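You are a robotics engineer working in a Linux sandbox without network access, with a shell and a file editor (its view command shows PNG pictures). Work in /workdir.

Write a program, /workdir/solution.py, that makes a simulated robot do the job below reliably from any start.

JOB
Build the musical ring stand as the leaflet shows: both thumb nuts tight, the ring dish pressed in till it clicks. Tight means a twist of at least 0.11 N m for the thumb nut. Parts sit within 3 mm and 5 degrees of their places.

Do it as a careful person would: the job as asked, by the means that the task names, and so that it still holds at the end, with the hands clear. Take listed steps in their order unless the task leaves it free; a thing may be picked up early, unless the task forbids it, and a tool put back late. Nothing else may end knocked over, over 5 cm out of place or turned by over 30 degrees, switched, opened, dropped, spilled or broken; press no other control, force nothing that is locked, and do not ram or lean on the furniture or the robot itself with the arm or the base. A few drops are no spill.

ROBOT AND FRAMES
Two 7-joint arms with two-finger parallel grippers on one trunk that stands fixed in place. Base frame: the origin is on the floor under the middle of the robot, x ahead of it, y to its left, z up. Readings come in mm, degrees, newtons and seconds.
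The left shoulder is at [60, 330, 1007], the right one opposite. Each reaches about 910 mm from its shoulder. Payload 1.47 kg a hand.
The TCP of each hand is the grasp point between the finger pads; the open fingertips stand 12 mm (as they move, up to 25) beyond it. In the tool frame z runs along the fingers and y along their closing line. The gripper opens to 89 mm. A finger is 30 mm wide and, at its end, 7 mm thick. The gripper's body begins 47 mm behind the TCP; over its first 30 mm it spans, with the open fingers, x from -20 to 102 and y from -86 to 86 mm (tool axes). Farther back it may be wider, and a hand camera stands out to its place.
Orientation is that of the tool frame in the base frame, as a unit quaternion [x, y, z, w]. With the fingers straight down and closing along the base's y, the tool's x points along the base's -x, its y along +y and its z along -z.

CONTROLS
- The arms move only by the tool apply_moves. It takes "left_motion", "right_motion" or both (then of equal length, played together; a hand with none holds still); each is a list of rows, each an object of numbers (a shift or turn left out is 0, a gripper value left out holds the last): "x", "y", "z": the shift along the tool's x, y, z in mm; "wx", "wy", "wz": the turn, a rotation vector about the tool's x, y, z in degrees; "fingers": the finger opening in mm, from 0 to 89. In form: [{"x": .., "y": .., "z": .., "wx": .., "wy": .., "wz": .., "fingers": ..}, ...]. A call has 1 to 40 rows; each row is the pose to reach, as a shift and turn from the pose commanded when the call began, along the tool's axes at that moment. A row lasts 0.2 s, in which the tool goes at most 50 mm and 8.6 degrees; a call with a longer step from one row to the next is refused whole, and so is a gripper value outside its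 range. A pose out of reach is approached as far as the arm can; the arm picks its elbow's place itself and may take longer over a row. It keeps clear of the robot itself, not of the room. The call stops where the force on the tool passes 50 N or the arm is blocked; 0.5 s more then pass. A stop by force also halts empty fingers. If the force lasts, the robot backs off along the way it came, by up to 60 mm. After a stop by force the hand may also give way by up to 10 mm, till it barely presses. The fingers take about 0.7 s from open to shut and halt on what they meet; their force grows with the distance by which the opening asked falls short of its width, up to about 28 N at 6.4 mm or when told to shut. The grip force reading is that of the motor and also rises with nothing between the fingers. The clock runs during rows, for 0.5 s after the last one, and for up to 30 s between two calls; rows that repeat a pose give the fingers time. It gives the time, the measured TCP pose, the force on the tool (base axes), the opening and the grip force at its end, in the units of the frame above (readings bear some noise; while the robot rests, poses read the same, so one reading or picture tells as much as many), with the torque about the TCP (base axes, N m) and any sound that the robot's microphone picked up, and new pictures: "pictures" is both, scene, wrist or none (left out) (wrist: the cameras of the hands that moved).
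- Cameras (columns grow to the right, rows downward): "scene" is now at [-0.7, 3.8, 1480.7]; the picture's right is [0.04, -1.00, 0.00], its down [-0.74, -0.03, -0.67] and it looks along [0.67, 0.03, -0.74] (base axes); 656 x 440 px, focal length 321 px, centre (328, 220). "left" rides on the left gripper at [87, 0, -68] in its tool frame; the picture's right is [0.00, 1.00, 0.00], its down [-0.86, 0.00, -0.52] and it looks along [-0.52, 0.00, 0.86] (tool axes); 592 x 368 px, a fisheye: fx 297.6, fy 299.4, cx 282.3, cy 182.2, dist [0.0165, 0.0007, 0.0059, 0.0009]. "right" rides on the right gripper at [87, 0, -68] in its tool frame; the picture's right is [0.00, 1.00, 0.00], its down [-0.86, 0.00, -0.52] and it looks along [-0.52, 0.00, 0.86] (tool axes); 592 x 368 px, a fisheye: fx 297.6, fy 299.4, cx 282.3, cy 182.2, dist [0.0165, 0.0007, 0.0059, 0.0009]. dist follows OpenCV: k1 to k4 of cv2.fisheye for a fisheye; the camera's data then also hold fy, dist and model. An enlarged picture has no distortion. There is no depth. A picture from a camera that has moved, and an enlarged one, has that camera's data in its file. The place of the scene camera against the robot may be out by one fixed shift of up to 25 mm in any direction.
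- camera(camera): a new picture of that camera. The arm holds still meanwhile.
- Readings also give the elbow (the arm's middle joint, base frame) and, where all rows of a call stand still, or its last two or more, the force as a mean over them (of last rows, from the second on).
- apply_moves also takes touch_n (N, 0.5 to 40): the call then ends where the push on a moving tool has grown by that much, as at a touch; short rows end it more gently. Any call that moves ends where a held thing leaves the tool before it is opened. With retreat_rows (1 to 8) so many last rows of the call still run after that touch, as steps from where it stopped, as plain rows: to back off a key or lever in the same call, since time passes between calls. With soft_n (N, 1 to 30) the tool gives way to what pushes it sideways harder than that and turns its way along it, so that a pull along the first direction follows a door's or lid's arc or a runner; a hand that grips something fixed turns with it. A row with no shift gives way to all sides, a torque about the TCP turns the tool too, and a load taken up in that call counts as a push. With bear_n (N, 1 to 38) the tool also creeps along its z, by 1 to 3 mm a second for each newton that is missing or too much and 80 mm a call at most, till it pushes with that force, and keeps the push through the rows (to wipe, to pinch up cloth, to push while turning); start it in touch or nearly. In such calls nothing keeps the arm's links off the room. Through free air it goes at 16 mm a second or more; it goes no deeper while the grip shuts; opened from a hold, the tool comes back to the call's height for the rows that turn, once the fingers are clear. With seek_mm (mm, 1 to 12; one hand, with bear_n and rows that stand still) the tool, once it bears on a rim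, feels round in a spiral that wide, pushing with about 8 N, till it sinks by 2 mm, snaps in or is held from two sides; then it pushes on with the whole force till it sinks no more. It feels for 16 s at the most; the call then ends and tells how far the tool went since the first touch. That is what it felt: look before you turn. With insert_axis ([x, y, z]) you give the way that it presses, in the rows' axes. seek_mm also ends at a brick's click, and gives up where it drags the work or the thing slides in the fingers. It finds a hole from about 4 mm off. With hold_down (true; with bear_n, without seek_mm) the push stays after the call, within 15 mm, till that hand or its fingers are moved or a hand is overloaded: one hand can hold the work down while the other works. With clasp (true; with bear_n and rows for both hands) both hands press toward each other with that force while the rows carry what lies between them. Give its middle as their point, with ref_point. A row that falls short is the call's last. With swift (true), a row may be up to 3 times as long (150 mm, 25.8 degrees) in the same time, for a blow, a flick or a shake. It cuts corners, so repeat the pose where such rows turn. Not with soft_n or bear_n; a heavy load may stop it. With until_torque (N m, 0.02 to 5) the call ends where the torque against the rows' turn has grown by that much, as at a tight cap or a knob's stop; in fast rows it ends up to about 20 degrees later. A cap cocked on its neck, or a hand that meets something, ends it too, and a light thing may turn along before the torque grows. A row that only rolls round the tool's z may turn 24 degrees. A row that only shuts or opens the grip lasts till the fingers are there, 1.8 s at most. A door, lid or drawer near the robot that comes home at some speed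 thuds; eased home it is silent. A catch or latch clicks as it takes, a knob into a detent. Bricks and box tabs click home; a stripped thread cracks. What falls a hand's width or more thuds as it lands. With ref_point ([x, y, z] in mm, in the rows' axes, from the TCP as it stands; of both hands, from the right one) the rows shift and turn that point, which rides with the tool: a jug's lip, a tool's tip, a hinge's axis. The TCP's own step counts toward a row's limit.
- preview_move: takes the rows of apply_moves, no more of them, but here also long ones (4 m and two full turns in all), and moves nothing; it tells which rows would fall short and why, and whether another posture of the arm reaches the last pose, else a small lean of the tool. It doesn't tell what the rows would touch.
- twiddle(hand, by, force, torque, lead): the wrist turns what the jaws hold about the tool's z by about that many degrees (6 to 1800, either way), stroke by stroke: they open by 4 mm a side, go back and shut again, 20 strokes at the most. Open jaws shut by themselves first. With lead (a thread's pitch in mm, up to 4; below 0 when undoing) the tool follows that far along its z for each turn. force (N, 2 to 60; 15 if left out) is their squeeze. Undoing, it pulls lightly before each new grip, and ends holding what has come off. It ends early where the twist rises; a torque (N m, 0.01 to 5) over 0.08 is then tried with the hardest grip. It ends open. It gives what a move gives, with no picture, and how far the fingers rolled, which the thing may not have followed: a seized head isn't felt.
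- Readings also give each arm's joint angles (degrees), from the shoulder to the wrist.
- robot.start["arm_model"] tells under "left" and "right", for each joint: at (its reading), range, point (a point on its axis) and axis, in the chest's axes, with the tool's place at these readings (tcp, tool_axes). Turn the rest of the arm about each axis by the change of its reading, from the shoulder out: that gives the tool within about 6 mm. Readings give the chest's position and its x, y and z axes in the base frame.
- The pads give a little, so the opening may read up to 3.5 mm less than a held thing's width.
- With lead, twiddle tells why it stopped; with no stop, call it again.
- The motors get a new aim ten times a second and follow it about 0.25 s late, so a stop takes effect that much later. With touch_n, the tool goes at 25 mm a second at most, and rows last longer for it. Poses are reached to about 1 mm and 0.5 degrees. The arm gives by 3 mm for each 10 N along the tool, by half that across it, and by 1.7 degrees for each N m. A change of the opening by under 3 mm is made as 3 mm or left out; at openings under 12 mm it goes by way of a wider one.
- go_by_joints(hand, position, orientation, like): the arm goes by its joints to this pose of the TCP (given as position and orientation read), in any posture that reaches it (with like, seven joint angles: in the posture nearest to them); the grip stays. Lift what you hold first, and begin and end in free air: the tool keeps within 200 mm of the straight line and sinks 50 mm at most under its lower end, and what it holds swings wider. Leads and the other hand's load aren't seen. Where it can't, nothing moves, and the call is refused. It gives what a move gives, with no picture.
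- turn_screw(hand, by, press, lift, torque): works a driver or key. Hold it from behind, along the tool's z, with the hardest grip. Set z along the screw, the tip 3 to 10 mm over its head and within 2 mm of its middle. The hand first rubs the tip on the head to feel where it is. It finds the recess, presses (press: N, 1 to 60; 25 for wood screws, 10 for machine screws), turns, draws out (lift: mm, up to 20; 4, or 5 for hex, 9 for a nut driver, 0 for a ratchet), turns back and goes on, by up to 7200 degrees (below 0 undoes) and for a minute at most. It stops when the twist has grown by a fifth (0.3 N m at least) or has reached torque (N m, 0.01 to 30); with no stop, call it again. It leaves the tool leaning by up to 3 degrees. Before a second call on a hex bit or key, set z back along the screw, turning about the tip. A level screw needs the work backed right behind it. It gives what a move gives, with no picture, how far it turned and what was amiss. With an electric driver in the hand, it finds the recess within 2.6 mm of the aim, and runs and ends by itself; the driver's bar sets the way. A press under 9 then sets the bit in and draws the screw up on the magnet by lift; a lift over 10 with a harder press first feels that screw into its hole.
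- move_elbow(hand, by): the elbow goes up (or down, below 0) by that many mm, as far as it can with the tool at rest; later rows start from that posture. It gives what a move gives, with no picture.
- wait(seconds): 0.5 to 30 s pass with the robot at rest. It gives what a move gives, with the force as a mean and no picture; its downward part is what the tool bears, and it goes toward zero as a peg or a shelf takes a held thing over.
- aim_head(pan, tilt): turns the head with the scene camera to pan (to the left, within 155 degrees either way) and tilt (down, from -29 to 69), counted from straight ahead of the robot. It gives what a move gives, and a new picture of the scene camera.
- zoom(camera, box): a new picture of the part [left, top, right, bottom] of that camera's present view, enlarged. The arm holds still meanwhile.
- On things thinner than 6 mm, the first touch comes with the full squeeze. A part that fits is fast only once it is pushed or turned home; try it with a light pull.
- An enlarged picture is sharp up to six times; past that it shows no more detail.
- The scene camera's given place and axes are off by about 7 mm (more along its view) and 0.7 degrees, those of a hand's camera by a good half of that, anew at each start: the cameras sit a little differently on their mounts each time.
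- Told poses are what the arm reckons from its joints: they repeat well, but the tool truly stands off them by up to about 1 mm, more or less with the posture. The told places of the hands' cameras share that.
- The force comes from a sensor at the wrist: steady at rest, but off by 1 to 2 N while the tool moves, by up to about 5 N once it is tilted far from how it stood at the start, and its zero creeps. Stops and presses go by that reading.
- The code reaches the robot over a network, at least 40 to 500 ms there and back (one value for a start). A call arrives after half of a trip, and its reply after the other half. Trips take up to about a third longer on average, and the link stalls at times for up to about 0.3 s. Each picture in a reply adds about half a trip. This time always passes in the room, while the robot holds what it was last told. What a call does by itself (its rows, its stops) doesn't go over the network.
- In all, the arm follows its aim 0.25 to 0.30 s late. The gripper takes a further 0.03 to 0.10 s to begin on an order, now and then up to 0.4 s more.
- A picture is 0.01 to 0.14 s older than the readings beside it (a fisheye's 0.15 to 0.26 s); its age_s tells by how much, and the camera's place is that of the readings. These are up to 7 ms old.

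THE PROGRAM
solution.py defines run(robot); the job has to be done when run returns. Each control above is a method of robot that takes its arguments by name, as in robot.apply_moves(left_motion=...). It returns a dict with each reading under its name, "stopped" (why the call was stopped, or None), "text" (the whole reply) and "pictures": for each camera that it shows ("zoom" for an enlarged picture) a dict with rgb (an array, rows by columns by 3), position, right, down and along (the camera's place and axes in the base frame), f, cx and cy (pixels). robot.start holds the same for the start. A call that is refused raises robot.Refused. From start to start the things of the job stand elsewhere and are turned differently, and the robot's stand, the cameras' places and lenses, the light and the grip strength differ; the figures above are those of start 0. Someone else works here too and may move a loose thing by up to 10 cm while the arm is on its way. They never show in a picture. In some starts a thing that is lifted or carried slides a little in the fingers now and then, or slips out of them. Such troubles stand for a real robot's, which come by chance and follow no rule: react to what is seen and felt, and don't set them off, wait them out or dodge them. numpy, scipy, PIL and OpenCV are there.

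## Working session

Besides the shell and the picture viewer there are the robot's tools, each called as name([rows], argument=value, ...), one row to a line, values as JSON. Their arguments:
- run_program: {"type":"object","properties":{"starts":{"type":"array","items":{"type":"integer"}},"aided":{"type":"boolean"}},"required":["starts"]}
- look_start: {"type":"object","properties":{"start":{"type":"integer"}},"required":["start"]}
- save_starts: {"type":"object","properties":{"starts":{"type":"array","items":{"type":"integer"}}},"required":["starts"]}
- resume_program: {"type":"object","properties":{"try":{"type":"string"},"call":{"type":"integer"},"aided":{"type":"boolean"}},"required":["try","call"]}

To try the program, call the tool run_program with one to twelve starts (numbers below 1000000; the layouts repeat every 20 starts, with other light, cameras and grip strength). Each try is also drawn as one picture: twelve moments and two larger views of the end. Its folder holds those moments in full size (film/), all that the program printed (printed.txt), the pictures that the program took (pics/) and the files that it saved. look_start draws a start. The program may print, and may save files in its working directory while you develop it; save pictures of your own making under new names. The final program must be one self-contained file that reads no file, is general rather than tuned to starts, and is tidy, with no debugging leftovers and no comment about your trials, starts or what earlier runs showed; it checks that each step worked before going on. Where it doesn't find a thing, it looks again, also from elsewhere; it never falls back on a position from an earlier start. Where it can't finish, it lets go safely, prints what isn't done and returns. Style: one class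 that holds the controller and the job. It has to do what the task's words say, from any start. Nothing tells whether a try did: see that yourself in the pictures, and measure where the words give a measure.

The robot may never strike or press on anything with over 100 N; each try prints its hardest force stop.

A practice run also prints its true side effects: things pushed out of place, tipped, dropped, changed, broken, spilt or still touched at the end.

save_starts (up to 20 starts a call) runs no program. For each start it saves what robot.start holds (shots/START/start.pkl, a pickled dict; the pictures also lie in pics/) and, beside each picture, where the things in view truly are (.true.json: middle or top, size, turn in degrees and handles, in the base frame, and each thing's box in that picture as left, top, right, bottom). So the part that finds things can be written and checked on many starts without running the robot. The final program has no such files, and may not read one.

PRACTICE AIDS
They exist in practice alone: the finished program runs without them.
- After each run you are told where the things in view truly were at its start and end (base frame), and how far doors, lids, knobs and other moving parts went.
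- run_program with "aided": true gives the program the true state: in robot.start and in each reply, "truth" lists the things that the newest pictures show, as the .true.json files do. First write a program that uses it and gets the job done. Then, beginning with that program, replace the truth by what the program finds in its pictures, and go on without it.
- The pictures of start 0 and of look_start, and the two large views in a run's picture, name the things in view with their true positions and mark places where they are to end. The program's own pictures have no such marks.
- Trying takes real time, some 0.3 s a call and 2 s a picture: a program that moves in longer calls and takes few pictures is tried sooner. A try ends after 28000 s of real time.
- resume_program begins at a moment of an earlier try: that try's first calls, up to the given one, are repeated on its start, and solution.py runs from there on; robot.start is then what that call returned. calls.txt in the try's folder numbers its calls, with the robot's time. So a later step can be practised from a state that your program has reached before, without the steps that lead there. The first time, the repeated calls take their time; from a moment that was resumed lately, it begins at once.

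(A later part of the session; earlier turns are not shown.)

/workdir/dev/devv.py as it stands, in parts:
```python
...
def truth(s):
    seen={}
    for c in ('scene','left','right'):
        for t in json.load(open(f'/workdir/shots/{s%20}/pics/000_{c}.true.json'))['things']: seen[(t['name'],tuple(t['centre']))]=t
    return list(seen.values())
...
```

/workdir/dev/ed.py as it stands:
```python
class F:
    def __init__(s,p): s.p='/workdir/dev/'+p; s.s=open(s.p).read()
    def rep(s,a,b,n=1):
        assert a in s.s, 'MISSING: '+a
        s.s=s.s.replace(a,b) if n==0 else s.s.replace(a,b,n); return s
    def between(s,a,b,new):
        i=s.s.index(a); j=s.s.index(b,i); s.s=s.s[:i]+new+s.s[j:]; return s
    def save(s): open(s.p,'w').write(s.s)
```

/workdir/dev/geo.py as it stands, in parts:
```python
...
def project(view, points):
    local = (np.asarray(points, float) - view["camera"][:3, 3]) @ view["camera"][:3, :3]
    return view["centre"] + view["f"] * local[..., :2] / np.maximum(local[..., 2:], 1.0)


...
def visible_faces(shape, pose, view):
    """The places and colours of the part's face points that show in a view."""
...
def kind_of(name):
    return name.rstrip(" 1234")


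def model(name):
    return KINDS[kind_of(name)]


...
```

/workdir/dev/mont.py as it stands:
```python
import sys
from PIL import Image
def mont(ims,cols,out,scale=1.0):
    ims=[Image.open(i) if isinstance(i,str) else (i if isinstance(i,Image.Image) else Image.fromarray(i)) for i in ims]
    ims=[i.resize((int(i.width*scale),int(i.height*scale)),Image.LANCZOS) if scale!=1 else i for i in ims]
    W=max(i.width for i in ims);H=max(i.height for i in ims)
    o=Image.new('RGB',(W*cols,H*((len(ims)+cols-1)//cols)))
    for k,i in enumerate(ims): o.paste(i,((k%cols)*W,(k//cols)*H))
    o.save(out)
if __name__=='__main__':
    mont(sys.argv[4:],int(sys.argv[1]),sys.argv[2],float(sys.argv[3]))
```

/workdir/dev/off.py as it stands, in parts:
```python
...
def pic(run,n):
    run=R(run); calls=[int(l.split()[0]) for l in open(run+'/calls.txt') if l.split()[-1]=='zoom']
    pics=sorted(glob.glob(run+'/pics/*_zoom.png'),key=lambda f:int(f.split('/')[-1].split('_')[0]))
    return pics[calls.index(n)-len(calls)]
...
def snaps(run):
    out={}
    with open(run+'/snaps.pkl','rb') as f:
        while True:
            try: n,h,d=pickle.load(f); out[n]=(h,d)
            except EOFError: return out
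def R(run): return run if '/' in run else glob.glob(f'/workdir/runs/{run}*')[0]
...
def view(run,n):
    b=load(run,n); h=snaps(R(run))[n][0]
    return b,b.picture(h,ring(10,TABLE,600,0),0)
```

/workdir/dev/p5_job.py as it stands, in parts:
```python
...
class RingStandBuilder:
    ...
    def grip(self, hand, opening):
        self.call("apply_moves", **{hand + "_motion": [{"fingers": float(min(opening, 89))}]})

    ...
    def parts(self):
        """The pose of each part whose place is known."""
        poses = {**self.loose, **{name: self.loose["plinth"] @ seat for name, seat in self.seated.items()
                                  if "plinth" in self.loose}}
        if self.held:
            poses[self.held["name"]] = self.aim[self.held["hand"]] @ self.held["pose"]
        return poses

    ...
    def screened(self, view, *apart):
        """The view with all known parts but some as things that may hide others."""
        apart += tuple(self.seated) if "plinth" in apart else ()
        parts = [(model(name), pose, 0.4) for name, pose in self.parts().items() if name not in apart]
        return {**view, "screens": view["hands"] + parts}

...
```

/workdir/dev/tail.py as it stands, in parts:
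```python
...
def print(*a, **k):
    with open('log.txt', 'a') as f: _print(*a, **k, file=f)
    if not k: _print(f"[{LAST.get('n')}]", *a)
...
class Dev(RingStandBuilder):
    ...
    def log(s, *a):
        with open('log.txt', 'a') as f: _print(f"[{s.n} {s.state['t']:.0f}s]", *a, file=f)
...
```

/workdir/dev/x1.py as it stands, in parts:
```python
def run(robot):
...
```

```bash
cd /workdir; cat /tmp/s1.py; wc -l /tmp/c?.py /tmp/f?.py; python3 - <<'EOF'
import sys; sys.path.insert(0,'/workdir/dev')
from devv import truth
for t in truth(17):
    if t['name'] in('ring dish','thumb nut','music movement'): print(t)
EOF
```

```text
import sys,time; sys.path.insert(0,'/workdir/dev')
from devv import *
TN={'plinth':'wooden plinth','cover':'wooden cover','movement':'music movement','nut':'thumb nut','dish':'ring dish'}
for s in (1,2,7,8,17):
    vs=[prep(mkview(l)) for l in pickle.load(open(f'../runs/006_start{s}/log.pkl','rb')) if l['tag']=='survey']
    print('==',s,[v['white'].round() for v in vs[::2]])
    t0=time.time(); fe=table_edge(vs,0,range(560,300,-2),(-280,400)); re=table_edge(vs,1,range(-260,-640,-2),(500,900)); print(fe,re,time.time()-t0)
    for name in LOOSE:
        t0=time.time(); k=model(name); res=[]
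        cand=[c for v in vs for c in leads(k,v,(((fe or 330)-30,(re or -600)-30),(910,540)))]
        cand.sort(key=lambda c:-c[0])
        for top,p,v in cand[:8]:
            sc,P=search(k,v,p); res.append((sc,P,top))
            if sc>1.1: break
        T=tr(s,TN.get(kind_of(name),name))
        def err(P): 
            if P is None or not T: return -1
            c=apply(P,(k['corners'].max(0)+k['corners'].min(0))/2); return min(norm(c-t['centre']) for t in T)
        print(name,' '.join(f'{sc:.2f}/{err(P):.0f}({top:.2f})' for sc,P,top in res),f'{time.time()-t0:.1f}s')
        P=max(res,key=lambda r:r[0])[1]
        add=[(k,P,0.5)]
        if name in RACKS:
            v=min(vs,key=lambda v:abs(v['camera'][1,3]-P[1,3]))
            opts=[(np.mean([fit(model(n),Q@o,[{**v,'screens':v['screens']+[(k,Q,0)]}],(1.5,1.5,0.5,0,0,1),2)[1] for n,o in RACKS[name].items()]),Q) for Q in (P,P@flat(0,0,0,180))]
            print('   rack',np.array([o[0] for o in opts])); Q=max(opts,key=lambda o:o[0])[1]
            add+=[(model(n),Q@o,0.5) for n,o in RACKS[name].items()]
        for v in vs: v['screens']=v['screens']+add
  23 /tmp/c1.py
   5 /tmp/c2.py
  15 /tmp/c3.py
  14 /tmp/c4.py
  33 /tmp/f1.py
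  24 /tmp/f2.py
 114 total
{'name': 'music movement', 'centre': [745.0, -96.0, 749.0], 'size': [92.0, 42.0, 19.0], 'yaw': 116.0, 'tilt': 0, 'foot_top_z': [740.0, 759.0], 'box': [471, 251, 506, 277]}
{'name': 'thumb nut', 'centre': [433.0, -125.0, 750.0], 'size': [21.0, 21.0, 27.0], 'yaw': -133.0, 'tilt': 77, 'foot_top_z': [736.0, 763.0], 'box': [530, 125, 545, 145]}
{'name': 'thumb nut', 'centre': [496.0, -84.0, 750.0], 'size': [21.0, 21.0, 27.0], 'yaw': -113.0, 'tilt': 77, 'foot_top_z': [736.0, 763.0], 'box': [533, 161, 548, 175]}
{'name': 'ring dish', 'centre': [731.0, -390.0, 773.0], 'size': [55.0, 55.0, 120.0], 'yaw': -34.0, 'tilt': 121, 'foot_top_z': [710.0, 836.0], 'box': [359, 267, 390, 298]}
```

run_program(starts=[0,3,5,7,8,10])

```text
start 0: the program ran to its end; ended at 1304 s after 621 calls; force stops 0; side effects: none; picture: runs/025_start0/film.png
truly, at the start (base frame, mm): wooden plinth middle [706.0, 92.0, 757.0], turned 171.0 degrees; music movement middle [592.0, -237.0, 749.0], turned -149.0 degrees; pillar middle [720.0, -35.0, 803.0], turned -80.0 degrees; pillar middle [728.0, -80.0, 803.0], turned -80.0 degrees; pillar middle [736.0, -126.0, 803.0], turned -80.0 degrees; pillar middle [744.0, -171.0, 803.0], turned -80.0 degrees; long pane middle [552.0, 390.0, 774.0], turned -84.0 degrees; long pane middle [595.0, 395.0, 774.0], turned -84.0 degrees; short pane middle [583.0, 306.0, 774.0], turned 6.0 degrees; short pane middle [588.0, 266.0, 774.0], turned 6.0 degrees; wooden cover middle [742.0, 300.0, 751.0], turned -79.0 degrees; thumb nut middle [568.0, 158.0, 750.0], turned 3.0 degrees; thumb nut middle [612.0, -40.0, 750.0], turned -69.0 degrees; ring dish middle [716.0, -313.0, 773.0], turned -139.0 degrees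; pane holder middle [579.0, 348.0, 749.0], turned -84.0 degrees
truly, at the end (base frame, mm): wooden plinth middle [519.0, 33.0, 757.0], turned -129.0 degrees; music movement middle [519.0, 33.0, 770.0], turned -130.0 degrees; pillar middle [516.0, -39.0, 789.0], turned -128.0 degrees; pillar middle [449.0, 15.0, 789.0], turned -129.0 degrees; pillar middle [589.0, 51.0, 789.0], turned -129.0 degrees; pillar middle [522.0, 105.0, 789.0], turned -129.0 degrees; long pane middle [486.0, 60.0, 788.0], turned -130.0 degrees; long pane middle [553.0, 6.0, 788.0], turned 51.0 degrees; short pane middle [483.0, -12.0, 788.0], turned -39.0 degrees; short pane middle [557.0, 78.0, 788.0], turned -39.0 degrees; wooden cover middle [519.0, 32.0, 827.0], turned -129.0 degrees; thumb nut middle [542.0, 61.0, 778.0], turned 127.0 degrees; thumb nut middle [495.0, 4.0, 778.0], turned -148.0 degrees; ring dish middle [519.0, 33.0, 829.0], turned -66.0 degrees; pane holder middle [579.0, 348.0, 749.0], turned -84.0 degrees; pillar holder middle [739.0, -144.0, 757.0], turned -80.0 degrees
[53] Trouble: the movement slipped out of the fingers.
[114] Trouble: the nut 1 slipped out of the fingers.
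[538] Trouble: the cover slipped out of the fingers.
[621] DONE

start 3: the program ran to its end; ended at 1090 s after 601 calls; force stops 0; side effects: mb deck is still touched; picture: runs/025_start3/film.png
truly, at the start (base frame, mm): wooden plinth middle [781.0, 6.0, 757.0], turned 178.0 degrees; music movement middle [590.0, -62.0, 749.0], turned 177.0 degrees; pillar middle [709.0, -140.0, 803.0], turned -89.0 degrees; pillar middle [709.0, -186.0, 803.0], turned -89.0 degrees; pillar middle [710.0, -232.0, 803.0], turned -89.0 degrees; pillar middle [710.0, -278.0, 803.0], turned -89.0 degrees; long pane middle [561.0, 255.0, 774.0], turned -99.0 degrees; long pane middle [605.0, 248.0, 774.0], turned -99.0 degrees; short pane middle [569.0, 166.0, 774.0], turned -9.0 degrees; short pane middle [562.0, 127.0, 774.0], turned -9.0 degrees; wooden cover middle [758.0, 217.0, 751.0], turned -158.0 degrees; thumb nut middle [600.0, -327.0, 750.0], turned -106.0 degrees; thumb nut middle [465.0, -147.0, 750.0], turned -121.0 degrees; ring dish middle [494.0, -230.0, 773.0], turned 166.0 degrees; pane holder middle [575.0, 207.0, 749.0], turned -99.0 degrees; pillar holder middle [710.0, -250.0, 757.0], turned -89.0 degrees
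truly, at the end (base frame, mm): wooden plinth middle [529.0, -6.0, 757.0], turned -179.0 degrees; music movement middle [530.0, -5.0, 770.0], turned -179.0 degrees; pillar middle [588.0, -48.0, 790.0], turned 90.0 degrees; pillar middle [472.0, -50.0, 790.0], turned -179.0 degrees; pillar middle [471.0, 37.0, 790.0], turned -178.0 degrees; pillar middle [587.0, 38.0, 790.0], turned -179.0 degrees; long pane middle [530.0, -49.0, 788.0], turned -179.0 degrees; long pane middle [529.0, 37.0, 788.0], turned -180.0 degrees; short pane middle [472.0, -7.0, 788.0], turned 91.0 degrees; short pane middle [588.0, -5.0, 788.0], turned 91.0 degrees; wooden cover middle [500.0, 350.0, 1008.0], turned -86.0 degrees; thumb nut middle [566.0, -5.0, 778.0], turned -1.0 degrees; thumb nut middle [492.0, -6.0, 778.0], turned -30.0 degrees; ring dish middle [494.0, -230.0, 773.0], turned 166.0 degrees; pane holder middle [575.0, 207.0, 749.0], turned -99.0 degrees; pillar holder middle [710.0, -250.0, 757.0], turned -89.0 degrees
[546] Trouble: the fingers missed the cover.
[578] Trouble: the cover does not sit in the fingers as it should.
[589] Trouble: not found: pane holder.
[601] Trouble: not found: plinth, long pane 1, long pane 2, short pane 1, short pane 2, pillar 1, pillar 2, pillar 3, pillar 4.
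[601] Traceback (most recent call last):
  File "solution.py", line 1482, in run
    for n in ORDER: b.persist(b.build_in,n); b.save(n)
                    ~~~~~~~~~^^^^^^^^^^^^^^
  File "solution.py", line 1360, in persist
    raise RuntimeError("too many mishaps")
RuntimeError: too many mishaps

start 5: the program ran to its end; ended at 1027 s after 459 calls; force stops 0; side effects: none; picture: runs/025_start5/film.png
truly, at the start (base frame, mm): wooden plinth middle [691.0, -14.0, 757.0], turned -93.0 degrees; music movement middle [582.0, -155.0, 749.0], turned 37.0 degrees; pillar middle [722.0, -149.0, 803.0], turned -84.0 degrees; pillar middle [727.0, -195.0, 803.0], turned -84.0 degrees; pillar middle [733.0, -240.0, 803.0], turned -84.0 degrees; pillar middle [738.0, -286.0, 803.0], turned -84.0 degrees; long pane middle [570.0, 266.0, 774.0], turned -87.0 degrees; long pane middle [614.0, 269.0, 774.0], turned -87.0 degrees; short pane middle [597.0, 181.0, 774.0], turned 3.0 degrees; short pane middle [600.0, 141.0, 774.0], turned 3.0 degrees; wooden cover middle [805.0, 217.0, 751.0], turned 80.0 degrees; thumb nut middle [498.0, -31.0, 750.0], turned 153.0 degrees; thumb nut middle [642.0, -330.0, 750.0], turned 60.0 degrees; ring dish middle [834.0, -167.0, 773.0], turned -116.0 degrees; pane holder middle [595.0, 223.0, 749.0], turned -87.0 degrees; pillar holder middle [735.0, -258.0, 757.0], turned -84.0 degrees
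truly, at the end (base frame, mm): wooden plinth middle [540.0, 12.0, 757.0], turned -97.0 degrees; music movement middle [540.0, 12.0, 770.0], turned -97.0 degrees; pillar middle [490.0, -40.0, 790.0], turned 174.0 degrees; pillar middle [575.0, -50.0, 790.0], turned 174.0 degrees; pillar middle [589.0, 64.0, 790.0], turned 173.0 degrees; pillar middle [625.0, -117.0, 778.0], turned -134.0 degrees; long pane middle [570.0, 266.0, 774.0], turned -87.0 degrees; long pane middle [614.0, 269.0, 774.0], turned -87.0 degrees; short pane middle [597.0, 181.0, 774.0], turned 3.0 degrees; short pane middle [600.0, 141.0, 774.0], turned 3.0 degrees; wooden cover middle [805.0, 217.0, 751.0], turned 80.0 degrees; thumb nut middle [544.0, 49.0, 778.0], turned -141.0 degrees; thumb nut middle [535.0, -25.0, 778.0], turned -57.0 degrees; ring dish middle [834.0, -167.0, 773.0], turned -116.0 degrees; pane holder middle [595.0, 223.0, 749.0], turned -87.0 degrees; slotted step middle [530.0, 655.0, 749.0], turned -89.0 degrees
[91] Trouble: the nut 1 slipped out of the fingers.
[420] Trouble: the pillar 4 slipped out of the fingers.
[433] Trouble: found no way to handle the pillar 4.
[446] Trouble: not found: pillar 4.
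[459] Trouble: found no way to handle the pillar 4.
[459] Traceback (most recent call last):
  File "solution.py", line 1482, in run
    for n in ORDER: b.persist(b.build_in,n); b.save(n)
                    ~~~~~~~~~^^^^^^^^^^^^^^
  File "solution.py", line 1360, in persist
    raise RuntimeError("too many mishaps")
RuntimeError: too many mishaps

start 7: the program ran to its end; ended at 281 s after 100 calls; force stops 0; side effects: none; picture: runs/025_start7/film.png
truly, at the start (base frame, mm): wooden plinth middle [591.0, -170.0, 757.0], turned -29.0 degrees; music movement middle [837.0, -183.0, 749.0], turned -75.0 degrees; pillar middle [744.0, -129.0, 803.0], turned -86.0 degrees; pillar middle [747.0, -175.0, 803.0], turned -86.0 degrees; pillar middle [750.0, -221.0, 803.0], turned -86.0 degrees; pillar middle [752.0, -267.0, 803.0], turned -86.0 degrees; long pane middle [564.0, 208.0, 774.0], turned -93.0 degrees; long pane middle [608.0, 206.0, 774.0], turned -93.0 degrees; short pane middle [582.0, 120.0, 774.0], turned -3.0 degrees; short pane middle [580.0, 80.0, 774.0], turned -3.0 degrees; wooden cover middle [766.0, 77.0, 751.0], turned 32.0 degrees; thumb nut middle [586.0, -19.0, 750.0], turned -34.0 degrees; thumb nut middle [595.0, -360.0, 750.0], turned 180.0 degrees; ring dish middle [749.0, -403.0, 773.0], turned -14.0 degrees; pane holder middle [584.0, 162.0, 749.0], turned -93.0 degrees; pillar holder middle [751.0, -239.0, 757.0], turned -86.0 degrees
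truly, at the end (base frame, mm): wooden plinth middle [557.0, -30.0, 757.0], turned 1.0 degrees; music movement middle [837.0, -183.0, 749.0], turned -75.0 degrees; pillar middle [744.0, -129.0, 803.0], turned -86.0 degrees; pillar middle [747.0, -175.0, 803.0], turned -86.0 degrees; pillar middle [750.0, -221.0, 803.0], turned -86.0 degrees; pillar middle [752.0, -267.0, 803.0], turned -86.0 degrees; long pane middle [564.0, 208.0, 774.0], turned -93.0 degrees; long pane middle [608.0, 206.0, 774.0], turned -93.0 degrees; short pane middle [582.0, 120.0, 774.0], turned -3.0 degrees; short pane middle [580.0, 80.0, 774.0], turned -3.0 degrees; wooden cover middle [766.0, 77.0, 751.0], turned 32.0 degrees; thumb nut middle [650.0, 126.0, 753.0], turned -115.0 degrees; thumb nut middle [595.0, -360.0, 750.0], turned 180.0 degrees; ring dish middle [749.0, -403.0, 773.0], turned -14.0 degrees; pane holder middle [584.0, 162.0, 749.0], turned -93.0 degrees; slotted step middle [530.0, 605.0, 749.0], turned -89.0 degrees
[36] Trouble: the nut 2 slipped out of the fingers.
[64] Trouble: found no way to handle the movement.
[76] Trouble: found no way to handle the movement.
[88] Trouble: found no way to handle the movement.
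[100] Trouble: found no way to handle the movement.
[100] Traceback (most recent call last):
  File "solution.py", line 1482, in run
    for n in ORDER: b.persist(b.build_in,n); b.save(n)
                    ~~~~~~~~~^^^^^^^^^^^^^^
  File "solution.py", line 1360, in persist
    raise RuntimeError("too many mishaps")
RuntimeError: too many mishaps

start 8: the program ran to its end; ended at 1354 s after 602 calls; force stops 0; side effects: none; picture: runs/025_start8/film.png
truly, at the start (base frame, mm): wooden plinth middle [673.0, 117.0, 757.0], turned 178.0 degrees; music movement middle [563.0, -86.0, 749.0], turned -71.0 degrees; pillar middle [745.0, -53.0, 803.0], turned -110.0 degrees; pillar middle [729.0, -96.0, 803.0], turned -110.0 degrees; pillar middle [714.0, -140.0, 803.0], turned -110.0 degrees; pillar middle [698.0, -183.0, 803.0], turned -110.0 degrees; long pane middle [496.0, 353.0, 774.0], turned -69.0 degrees; long pane middle [537.0, 369.0, 774.0], turned -69.0 degrees; short pane middle [547.0, 280.0, 774.0], turned 21.0 degrees; short pane middle [561.0, 242.0, 774.0], turned 21.0 degrees; wooden cover middle [756.0, 310.0, 751.0], turned 179.0 degrees; thumb nut middle [599.0, 21.0, 750.0], turned 18.0 degrees; thumb nut middle [470.0, 4.0, 750.0], turned 172.0 degrees; ring dish middle [821.0, 70.0, 760.0], turned -168.0 degrees; pane holder middle [532.0, 319.0, 749.0], turned -69.0 degrees
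truly, at the end (base frame, mm): wooden plinth middle [503.0, 72.0, 757.0], turned 177.0 degrees; music movement middle [503.0, 73.0, 770.0], turned -4.0 degrees; pillar middle [559.0, 26.0, 789.0], turned 177.0 degrees; pillar middle [443.0, 32.0, 790.0], turned 176.0 degrees; pillar middle [564.0, 112.0, 789.0], turned 177.0 degrees; pillar middle [448.0, 118.0, 789.0], turned 177.0 degrees; long pane middle [507.0, 115.0, 788.0], turned 178.0 degrees; long pane middle [502.0, 29.0, 788.0], turned 177.0 degrees; short pane middle [446.0, 75.0, 788.0], turned 87.0 degrees; short pane middle [562.0, 69.0, 788.0], turned 87.0 degrees; wooden cover middle [504.0, 71.0, 827.0], turned 177.0 degrees; thumb nut middle [540.0, 70.0, 778.0], turned 29.0 degrees; thumb nut middle [466.0, 74.0, 778.0], turned 62.0 degrees; ring dish middle [503.0, 73.0, 829.0], turned 96.0 degrees; pane holder middle [532.0, 319.0, 749.0], turned -69.0 degrees; pillar holder middle [708.0, -156.0, 757.0], turned -110.0 degrees
[515] Trouble: found no way to handle the dish.
[553] Trouble: it found no way there; nothing moved.
[601] DONE

start 10: the program ran to its end; ended at 1397 s after 604 calls; force stops 0; side effects: none; picture: runs/025_start10/film.png
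truly, at the start (base frame, mm): wooden plinth middle [694.0, 12.0, 757.0], turned -74.0 degrees; music movement middle [595.0, -255.0, 749.0], turned 94.0 degrees; pillar middle [748.0, -168.0, 803.0], turned -92.0 degrees; pillar middle [747.0, -214.0, 803.0], turned -92.0 degrees; pillar middle [746.0, -260.0, 803.0], turned -92.0 degrees; pillar middle [744.0, -306.0, 803.0], turned -92.0 degrees; long pane middle [575.0, 292.0, 774.0], turned -113.0 degrees; long pane middle [615.0, 274.0, 774.0], turned -113.0 degrees; short pane middle [561.0, 203.0, 774.0], turned -23.0 degrees; short pane middle [545.0, 166.0, 774.0], turned -23.0 degrees; wooden cover middle [822.0, 258.0, 751.0], turned 21.0 degrees; thumb nut middle [547.0, 44.0, 750.0], turned -153.0 degrees; thumb nut middle [677.0, -124.0, 750.0], turned -72.0 degrees; ring dish middle [854.0, -313.0, 773.0], turned -152.0 degrees; pane holder middle [577.0, 242.0, 749.0], turned -113.0 degrees
truly, at the end (base frame, mm): wooden plinth middle [542.0, 7.0, 757.0], turned -92.0 degrees; music movement middle [543.0, 7.0, 770.0], turned 88.0 degrees; pillar middle [498.0, -49.0, 790.0], turned -91.0 degrees; pillar middle [584.0, -52.0, 790.0], turned 178.0 degrees; pillar middle [587.0, 64.0, 790.0], turned 178.0 degrees; pillar middle [501.0, 67.0, 790.0], turned -1.0 degrees; long pane middle [499.0, 10.0, 788.0], turned -91.0 degrees; long pane middle [586.0, 6.0, 788.0], turned 89.0 degrees; short pane middle [561.0, 203.0, 774.0], turned -23.0 degrees; short pane middle [550.0, 176.0, 778.0], turned -23.0 degrees; wooden cover middle [822.0, 258.0, 751.0], turned 21.0 degrees; thumb nut middle [541.0, -30.0, 778.0], turned 37.0 degrees; thumb nut middle [543.0, 44.0, 778.0], turned -55.0 degrees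; ring dish middle [854.0, -313.0, 773.0], turned -152.0 degrees; pane holder middle [577.0, 242.0, 749.0], turned -113.0 degrees; pillar holder middle [745.0, -278.0, 757.0], turned -92.0 degrees
[37] Trouble: the nut 2 slipped out of the fingers.
[97] Trouble: the fingers missed the nut 1.
[134] Trouble: the nut 1 slipped out of the fingers.
[260] Trouble: found no way to handle the nut 2.
[562] Trouble: the short pane 1 slipped out of the fingers.
[577] Trouble: the short pane 1 is not where it was.
[588] Trouble: not found: short pane 1.
[604] Trouble: the short pane 1 is not where it was.
[604] Traceback (most recent call last):
  File "solution.py", line 1482, in run
    for n in ORDER: b.persist(b.build_in,n); b.save(n)
                    ~~~~~~~~~^^^^^^^^^^^^^^
  File "solution.py", line 1360, in persist
    raise RuntimeError("too many mishaps")
RuntimeError: too many mishaps
```

```bash
cd /workdir; for s in 0 5 7 10; do echo "== $s"; grep -B4 "slipped out" runs/025_start$s/log.txt | grep -v "saved\|  look\|^--" | cut -c1-230; done
```

```text
== 0
[43 112s] route movement right pick [ 592. -236.  765.   31.    0.] place [520.  30. 786.  51.   0.] w 42 True 0.3s
[52 135s]   grip 42.0 27.3 [0.0, -0.1, 0.1] [0.78 0.3  0.68]
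[53 137s]   apply_moves right {'stopped': 'stopped in row 4 (right hand): the held thing left the tool; the comma'} F [0.1, 0.1, 0.0] T [-0.01, 0.02, -0.01] w 12.8
Trouble: the movement slipped out of the fingers.
[106 270s] route nut 1 left pick [ 690.   70.  784. -120.    0.] place [496.   3. 814.  21.   0.] w 21.1 True 1.6s
[112 282s]   grip 20.8 28.2 [-0.2, -0.1, -0.4] [ 0.39 -0.64 -0.59]
[114 287s]   apply_moves left {'stopped': 'stopped in row 9 (left hand): the held thing left the tool; the comman'} F [-0.2, -0.7, -0.8] T [0.11, -0.04, 0.0] w 0.0
Trouble: the nut 1 slipped out of the fingers.
[530 1069s] route cover left pick [742. 302. 775. 101.   0.] place [519.  33. 851.  51.   0.] w 27.6 True 0.4s
[537 1092s]   grip 28.3 27.9 [-0.2, -0.3, 0.4] [-0.42  0.12 -0.58]
[538 1093s]   apply_moves left {'stopped': 'stopped in row 4 (left hand): the held thing left the tool; the comman'} F [-0.5, -0.3, -0.3] T [0.07, -0.07, 0.01] w 0.0
Trouble: the cover slipped out of the fingers.
== 5
[83 190s] route nut 1 right pick [ 637. -342.  769. -121.  -27.] place [648. -78. 770.  30.  50.] w 21.1 False 22.3s
[89 214s]   grip 21.2 27.8 [-0.2, -0.1, 1.2] [-0.7  -0.3   0.07]
[91 220s]   apply_moves right {'stopped': 'stopped in row 17 (right hand): the held thing left the tool; the comm'} F [-0.3, -0.2, 0.0] T [0.03, -0.05, -0.01] w 0.0
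Trouble: the nut 1 slipped out of the fingers.
[411 854s] route pillar 4 right pick [ 739. -285.  829.   97.    0.] place [504.  74. 816.  -7.   0.] w 17 True 0.2s
[418 870s]   grip 17.2 27.8 [-0.4, -0.3, 0.1] [-0.12 -0.01  0.43]
[420 876s]   apply_moves right {'stopped': 'stopped in row 18 (right hand): the held thing left the tool; the comm', 'heard': 'thud'} F [-0.3, -0.1, 0.0] T [0.04, -0.05, -0.02] w 0.0
Trouble: the pillar 4 slipped out of the fingers.
== 7
[27 47s] route nut 2 right pick [576. -12. 769. 146. -27.] place [692. -54. 770.  -0.  50.] w 21.1 True 24.8s
[34 89s]   grip 21.3 28.1 [-0.4, -0.1, 1.3] [ 0.09  0.39 -0.14]
[36 95s]   apply_moves right {'stopped': 'stopped in row 20 (right hand): the held thing left the tool; the comm'} F [-0.4, -0.1, -0.2] T [0.03, -0.06, -0.03] w 0.0
Trouble: the nut 2 slipped out of the fingers.
== 10
[27 46s] route nut 2 left pick [557.  48. 770.  26. -18.] place [718. 366. 767.  90.  60.] w 21.1 True 12.6s
[34 92s]   grip 21.1 28.3 [-0.1, 0.3, -0.1] [-0.43 -0.16 -0.52]
[37 100s]   apply_moves left {'stopped': 'stopped in row 4 (left hand): the held thing left the tool; the comman'} F [-0.8, 0.2, 1.4] T [-0.02, -0.04, -0.09] w 0.0
Trouble: the nut 2 slipped out of the fingers.
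[125 343s] route nut 1 left pick [683.  13. 769.  90. -27.] place [680.  78. 770. -90.  50.] w 21.1 False 10.4s
[132 369s]   grip 19.6 28.0 [0.0, -0.2, 0.4] [ 0.32 -0.11 -0.35]
[134 375s]   apply_moves left {'stopped': 'stopped in row 22 (left hand): the held thing left the tool; the comma'} F [-0.4, -0.2, -0.5] T [-0.02, -0.06, 0.04] w 0.0
Trouble: the nut 1 slipped out of the fingers.
[553 1190s] route short pane 1 left pick [546. 166. 807. -23.   0.] place [545.  66. 822.  -2.   0.] w 4 True 0.3s
[560 1205s]   grip 4.1 25.7 [0.1, 0.5, -0.3] [-0.34 -0.18 -1.03]
[562 1208s]   apply_moves left {'stopped': 'stopped in row 6 (left hand): the held thing left the tool; the comman', 'heard': 'thud'} F [-0.1, 0.4, -0.7] T [-0.04, -0.01, -0.02] w 0.0
Trouble: the short pane 1 slipped out of the fingers.
```

```bash
cd /workdir; ls runs/025_start5/*.jpg | tail -4; ls runs/025_start10/*.jpg | tail -5; ls runs/025_start3/*.jpg | tail -6; tail -22 runs/025_start3/log.txt | head -14 | cut -c1-220; python3 - <<'EOF'
import sys; sys.path.insert(0,'/workdir/dev')
from off import *
import subprocess
def zs(run): return [int(l.split()[0]) for l in open(R(run)+'/calls.txt') if l.split()[-1]=='zoom']
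a=[pic('025_start5',n) for n in zs('025_start5')[-2:-1]]+[pic('025_start10',577)]+sorted(glob.glob('/workdir/runs/025_start3/o*gaugecover.jpg'))[-1:]
subprocess.run(['python3','/workdir/dev/mont.py','2','/tmp/m0.png','1.0']+a[:2])
im=np.vstack([cv2.imread('/tmp/m0.png')[:,:1184],cv2.imread(a[2])[:,:1184]]); cv2.imwrite('/tmp/m.png',im)
EOF
```

```text
runs/025_start5/o0411_inspectpillar3.jpg
runs/025_start5/o0414_lookpillar4.jpg
runs/025_start5/o0433_survey.jpg
runs/025_start5/o0459_survey.jpg
runs/025_start10/o0556_lookshortpane1.jpg
runs/025_start10/o0573_survey.jpg
runs/025_start10/o0577_lookshortpane1.jpg
runs/025_start10/o0600_survey.jpg
runs/025_start10/o0604_lookshortpane1.jpg
runs/025_start3/o0557_survey.jpg
runs/025_start3/o0561_lookcover.jpg
runs/025_start3/o0569_gaugecover.jpg
runs/025_start3/o0572_gaugecover.jpg
runs/025_start3/o0575_gaugecover.jpg
runs/025_start3/o0578_gaugecover.jpg
Trouble: the fingers missed the cover.
[547 925s]   short left [758.91 217.19 940.  ] [758.5 217.8 909. ] [31.01  0.17] [8.3, 65.8, 3.4, 24.3, -2.9, 89.9, 32.1] None
[557 946s] survey [ 414. -416.] {'plinth': [531.0, -5.0], 'cover': [754.0, 122.0], 'pane holder': [577.0, 208.0], 'pillar holder': [711.0, -250.0], 'dish': [545.0, -235.0]}
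[557 946s] === saved precover
[557 946s] route cover left pick [756. 122. 777.  20.  15.] place [534.  -5. 853.   1.  15.] w 27.6 True 0.3s
[561 988s]   look cover True 0.99 [1.26 0.03]
[565 994s]   grip 28.5 28.0 [-0.3, -0.6, -0.6] [ 0.76 -0.23 -0.93]
[569 999s]   gauge cover share 0.92 plinth 0.34 [-6.26 -5.91  0.    0.05] inhand [-1.27 -0.05  0.57 -0.12  0.04 -0.22] aim-cam [ 0.25  0.08 -0.04 -0.02  0.02  0.05]
[572 1002s]   gauge cover share 0.40 plinth 0.66 [-5.23 -5.95 -0.    0.12] inhand [-0.17 -0.04 -0.08 -0.07 -0.03 -0.02] aim-cam [-0.13 -0.23  0.06 -0.05  0.05 -0.13]
[575 1005s]   gauge cover share 0.88 plinth 0.00 [ 0.  0.  0. -0.] inhand [0.01 0.1  0.01 0.16 0.09 0.02] aim-cam [-0.02  0.   -0.18 -0.1   0.02 -0.08]
[578 1008s]   gauge cover share 0.37 plinth 0.59 [-5.52 -6.34 -0.01 -0.02] inhand [-0. -0. -0.  0. -0. -0.] aim-cam [ 0.11  0.04 -0.12 -0.07  0.07  0.11]
Trouble: the cover does not sit in the fingers as it should.
Trouble: not found: pane holder.
Trouble: not found: plinth, long pane 1, long pane 2, short pane 1, short pane 2, pillar 1, pillar 2, pillar 3, pillar 4.
```

View /tmp/m.png

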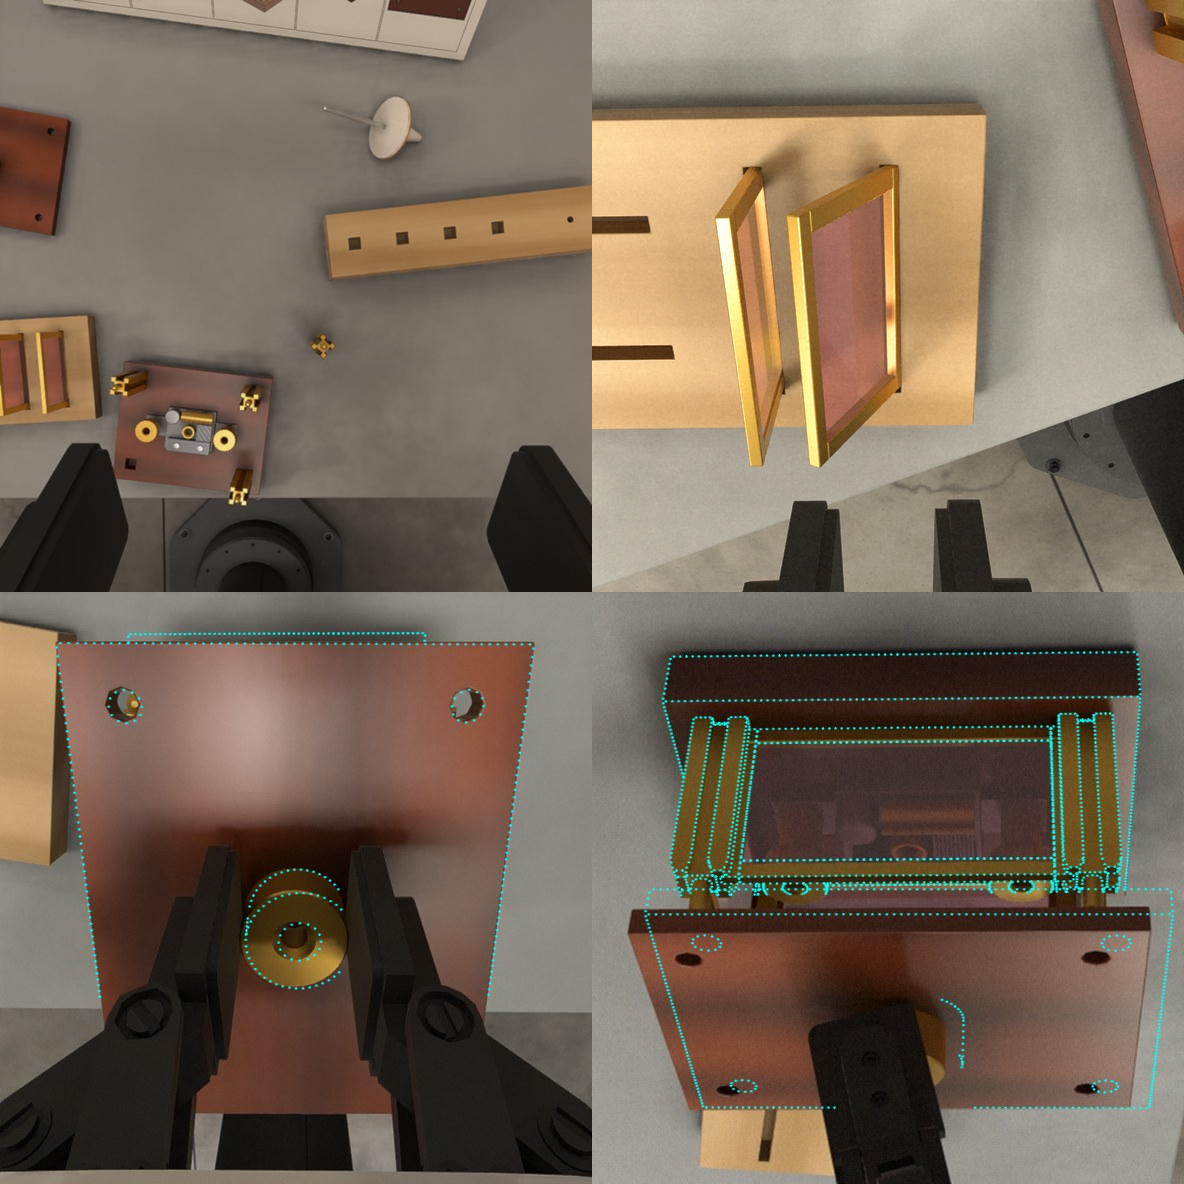

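```bash
cd /workdir
cat > /tmp/t.py <<'EOF'
import sys; sys.path.insert(0,'/workdir/dev')
from off import *
for run in ('025_start0','025_start3','025_start5','025_start7','025_start8','025_start10'):
    S=snaps(R(run)); out={}
    ns=[n for n in S if S[n][1]['loose']]
    for n in ns[::5]:
        b,v=view(run,n); im=cv2.GaussianBlur(v['rgb'].astype(np.float32),(0,0),0.8)/b.whites[v['hand']]
        r,g,bl=np.moveaxis(im,2,0); W=np.stack([(r-bl)/(r+0.04),(g-bl)/np.maximum(r-bl,1e-3)],2)
        for name,pose in b.parts().items():
            k=kind_of(name); k={'pane holder':'wood','pillar holder':'wood','pillar':'brass','nut':'brass','plinth':'red','cover':'red'}.get(k)
            if not k: continue
            try: p,c=visible_faces(model(name),pose,b.screened(v,name))
            except Exception: continue
            px=project(v,p).round().astype(int); out.setdefault((v['hand'][0],k),[]).extend(W[px[:,1],px[:,0]])
    print(run,' | '.join(f"{h}{k} w{np.percentile(np.array(x)[:,0],(15,50,85)).round(2)} h{np.median(np.array(x)[:,1]):.2f}" for (h,k),x in sorted(out.items()) if len(x)>30 and k!='red'))
EOF
python3 /tmp/t.py
```

```text
[619] 025_start0 lbrass w[0.57 0.66 0.75] h0.61 | lwood w[0.36 0.41 0.45] h0.54 | rbrass w[0.55 0.68 0.78] h0.60 | rwood w[0.36 0.4  0.44] h0.54
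[596] 025_start3 lbrass w[0.54 0.66 0.76] h0.61 | lwood w[0.39 0.42 0.46] h0.55 | rbrass w[0.59 0.67 0.75] h0.62 | rwood w[0.36 0.39 0.42] h0.55
[459] 025_start5 lbrass w[0.6  0.67 0.75] h0.62 | lwood w[0.35 0.38 0.42] h0.56 | rbrass w[0.55 0.68 0.8 ] h0.60 | rwood w[0.37 0.4  0.44] h0.55
[93] 025_start7 lbrass w[0.47 0.52 0.59] h0.72 | lwood w[0.34 0.37 0.43] h0.54 | rbrass w[0.56 0.66 0.78] h0.61 | rwood w[0.4  0.43 0.45] h0.55
[586] 025_start8 lbrass w[0.57 0.67 0.76] h0.60 | lwood w[0.33 0.43 0.46] h0.54 | rbrass w[0.54 0.67 0.77] h0.61 | rwood w[0.34 0.37 0.42] h0.54
[598] 025_start10 lbrass w[0.55 0.66 0.74] h0.62 | lwood w[0.31 0.36 0.44] h0.55 | rbrass w[0.57 0.69 0.79] h0.60 | rwood w[0.34 0.39 0.43] h0.55
```

```bash
cd /workdir; sed -n '/saved predish/,$p' runs/025_start8/log.txt | grep -v "saved" | cut -c1-210 | head -32; grep -h "short\b.*\[\|swing" runs/025_start*/log.txt | grep -v "short pane" | cut -c1-220 | head -20; grep -B6 -A3 "no way to handle the nut" runs/025_start10/log.txt | cut -c1-200
```

```text
[515 1112s] route dish None
Trouble: found no way to handle the dish.
[526 1141s] survey [ 414. -318.] {'plinth': [505.0, 71.0], 'pane holder': [533.0, 319.0], 'pillar holder': [709.0, -158.0], 'dish': [769.0, 83.0]}
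[526 1141s] route dish left pick [802.  74. 772. -15.  38.] place [658.  60. 772. -90.  38.] w 5 False 2.7s
[530 1184s]   look dish True 0.72 [1.12 0.56]
[534 1192s]   grip 4.8 26.6 [-0.9, 0.1, -0.2] [ 1.17 -0.93  0.07]
[539 1205s]   lower 0.3 [-0.7, -0.5, 1.1]
[543 1210s]   look dish True 0.84 [1.35 0.34]
[543 1210s] route dish left pick [660.   5. 791.  90.  -3.] place [504.  53. 870. -93. -75.] w 15.8 True 0.6s
[546 1222s]   look dish True 0.69 [1.25 0.1 ]
[550 1230s]   grip 15.6 27.6 [0.1, -0.1, 1.4] [ 0.76  0.37 -1.41]
[552 1236s]   short left [593.4   25.8  951.58] [615.3  20.3 951.5] [22.58 31.26] [34.1, 62.9, 0.6, 21.8, -13.0, 109.0, 64.3] None
[553 1237s]   short left [ 615.3   20.3 1000. ] [614.1  20.7 954.6] [45.42  0.19] [34.1, 63.3, 0.5, 20.5, -13.0, 110.0, 64.1] None
[553 1237s]   swing left [34.1, 63.3, 0.5, 20.5, -13.0, 110.0, 64.1] [503.8   52.64 951.13] None
Trouble: it found no way there; nothing moved.
[564 1264s] survey [ 414. -318.] {'plinth': [504.0, 71.0], 'pane holder': [522.0, 348.0], 'pillar holder': [709.0, -157.0]}
[567 1278s]   lower 1.5 [-0.1, 0.4, 0.7]
[571 1283s]   look dish True 0.71 [0.92 0.18]
[571 1283s] route dish left pick [660.   6. 791.  90.  -3.] place [505.  90. 870.  87. -75.] w 15.8 True 0.5s
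[574 1292s]   look dish True 0.71 [0.08 0.02]
[578 1299s]   grip 15.6 27.6 [0.2, 0.4, 0.1] [ 0.8   0.36 -0.42]
[583 1308s]   gauge dish share 0.76 plinth 0.81 [-0.08  2.29  0.03  0.14] inhand [ 1.97  0.21 -2.49 -0.01 -1.02 -0.14] aim-cam [-0.   -0.23  0.07  0.02 -0.07  0.02]
[586 1312s]   gauge dish share 0.75 plinth 0.83 [0.1  0.86 0.58 0.16] inhand [ 0.1  -0.12  0.36  0.   -0.13  0.1 ] aim-cam [-0.25  0.25 -0.15 -0.07 -0.03  0.04]
[589 1323s]   lower 3.5 [-2.9, 0.3, 3.1]
[594 1330s]   apply_moves left {'heard': 'snap'} F [-5.4, 1.5, 18.1] T [-0.18, 0.1, 0.28] w 16.0
[595 1332s]   pressed -2.3
[600 1337s]   inspect dish 0.70 [ 0.6  -0.79  1.62 -0.36 -1.87 -0.35]
DONE
[38 101s]   short left [718.9 366.  940. ] [718.5 365.8 863.3] [76.7   0.16] [33.0, 62.3, -34.4, 63.2, -29.6, 76.1, 112.9] stopped in row 3 (left hand): the held thing left the tool; the commanded pose is now the measure
[547 925s]   short left [758.91 217.19 940.  ] [758.5 217.8 909. ] [31.01  0.17] [8.3, 65.8, 3.4, 24.3, -2.9, 89.9, 32.1] None
[552 1236s]   short left [593.4   25.8  951.58] [615.3  20.3 951.5] [22.58 31.26] [34.1, 62.9, 0.6, 21.8, -13.0, 109.0, 64.3] None
[553 1237s]   short left [ 615.3   20.3 1000. ] [614.1  20.7 954.6] [45.42  0.19] [34.1, 63.3, 0.5, 20.5, -13.0, 110.0, 64.1] None
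[553 1237s]   swing left [34.1, 63.3, 0.5, 20.5, -13.0, 110.0, 64.1] [503.8   52.64 951.13] None
[172 484s]   gauge nut 1 share 0.81 plinth 0.78 [-0.25  0.09  0.81  0.23] inhand [-0.51  0.01  1.06  0.19  0.73 -0.15] aim-cam [-0.01 -0.25  0.25  0.05 -0.01 -0.  ]
[175 487s]   gauge nut 1 share 0.81 plinth 0.77 [-0.7   0.15  1.01  0.19] inhand [ 0.08 -0.02 -0.17  0.25 -0.31 -0.05] aim-cam [-0.19  0.14 -0.23  0.06  0.12 -0.04]
[178 493s]   lower 0.6 [-1.9, 1.0, 3.9]
 z30.1 z29.6 z29.0 z28.3 z27.7 z27.1 z26.5 z25.9 z25.4 z25.2 T0.08/F2 T0.08/F3 T0.08/F3 T0.10/F3 T0.13/F3 T0.11/F3 T0.15/F3 T0.16/F4[260 632s]   inspect nut 1 0.84 [-0.23 -0.25 -0.01 -0.63  0.02  0.32
[260 632s] === saved nut 1
[260 632s] route nut 2 None
Trouble: found no way to handle the nut 2.
[271 665s] survey [ 464. -466.] {'plinth': [545.0, 7.0], 'cover': [823.0, 257.0], 'pane holder': [579.0, 241.0], 'pillar holder': [746.0, -278.0], 'nut 2': [740.0, 393.0], 'dish': [893.0, -281.0]}
[271 665s] route nut 2 left pick [723. 382. 770.  33.  -2.] place [684.  67. 770. -90.  -2.] w 21.1 False 8.2s
[274 705s]   look nut 2 True 0.59 [0.44 1.82]
```

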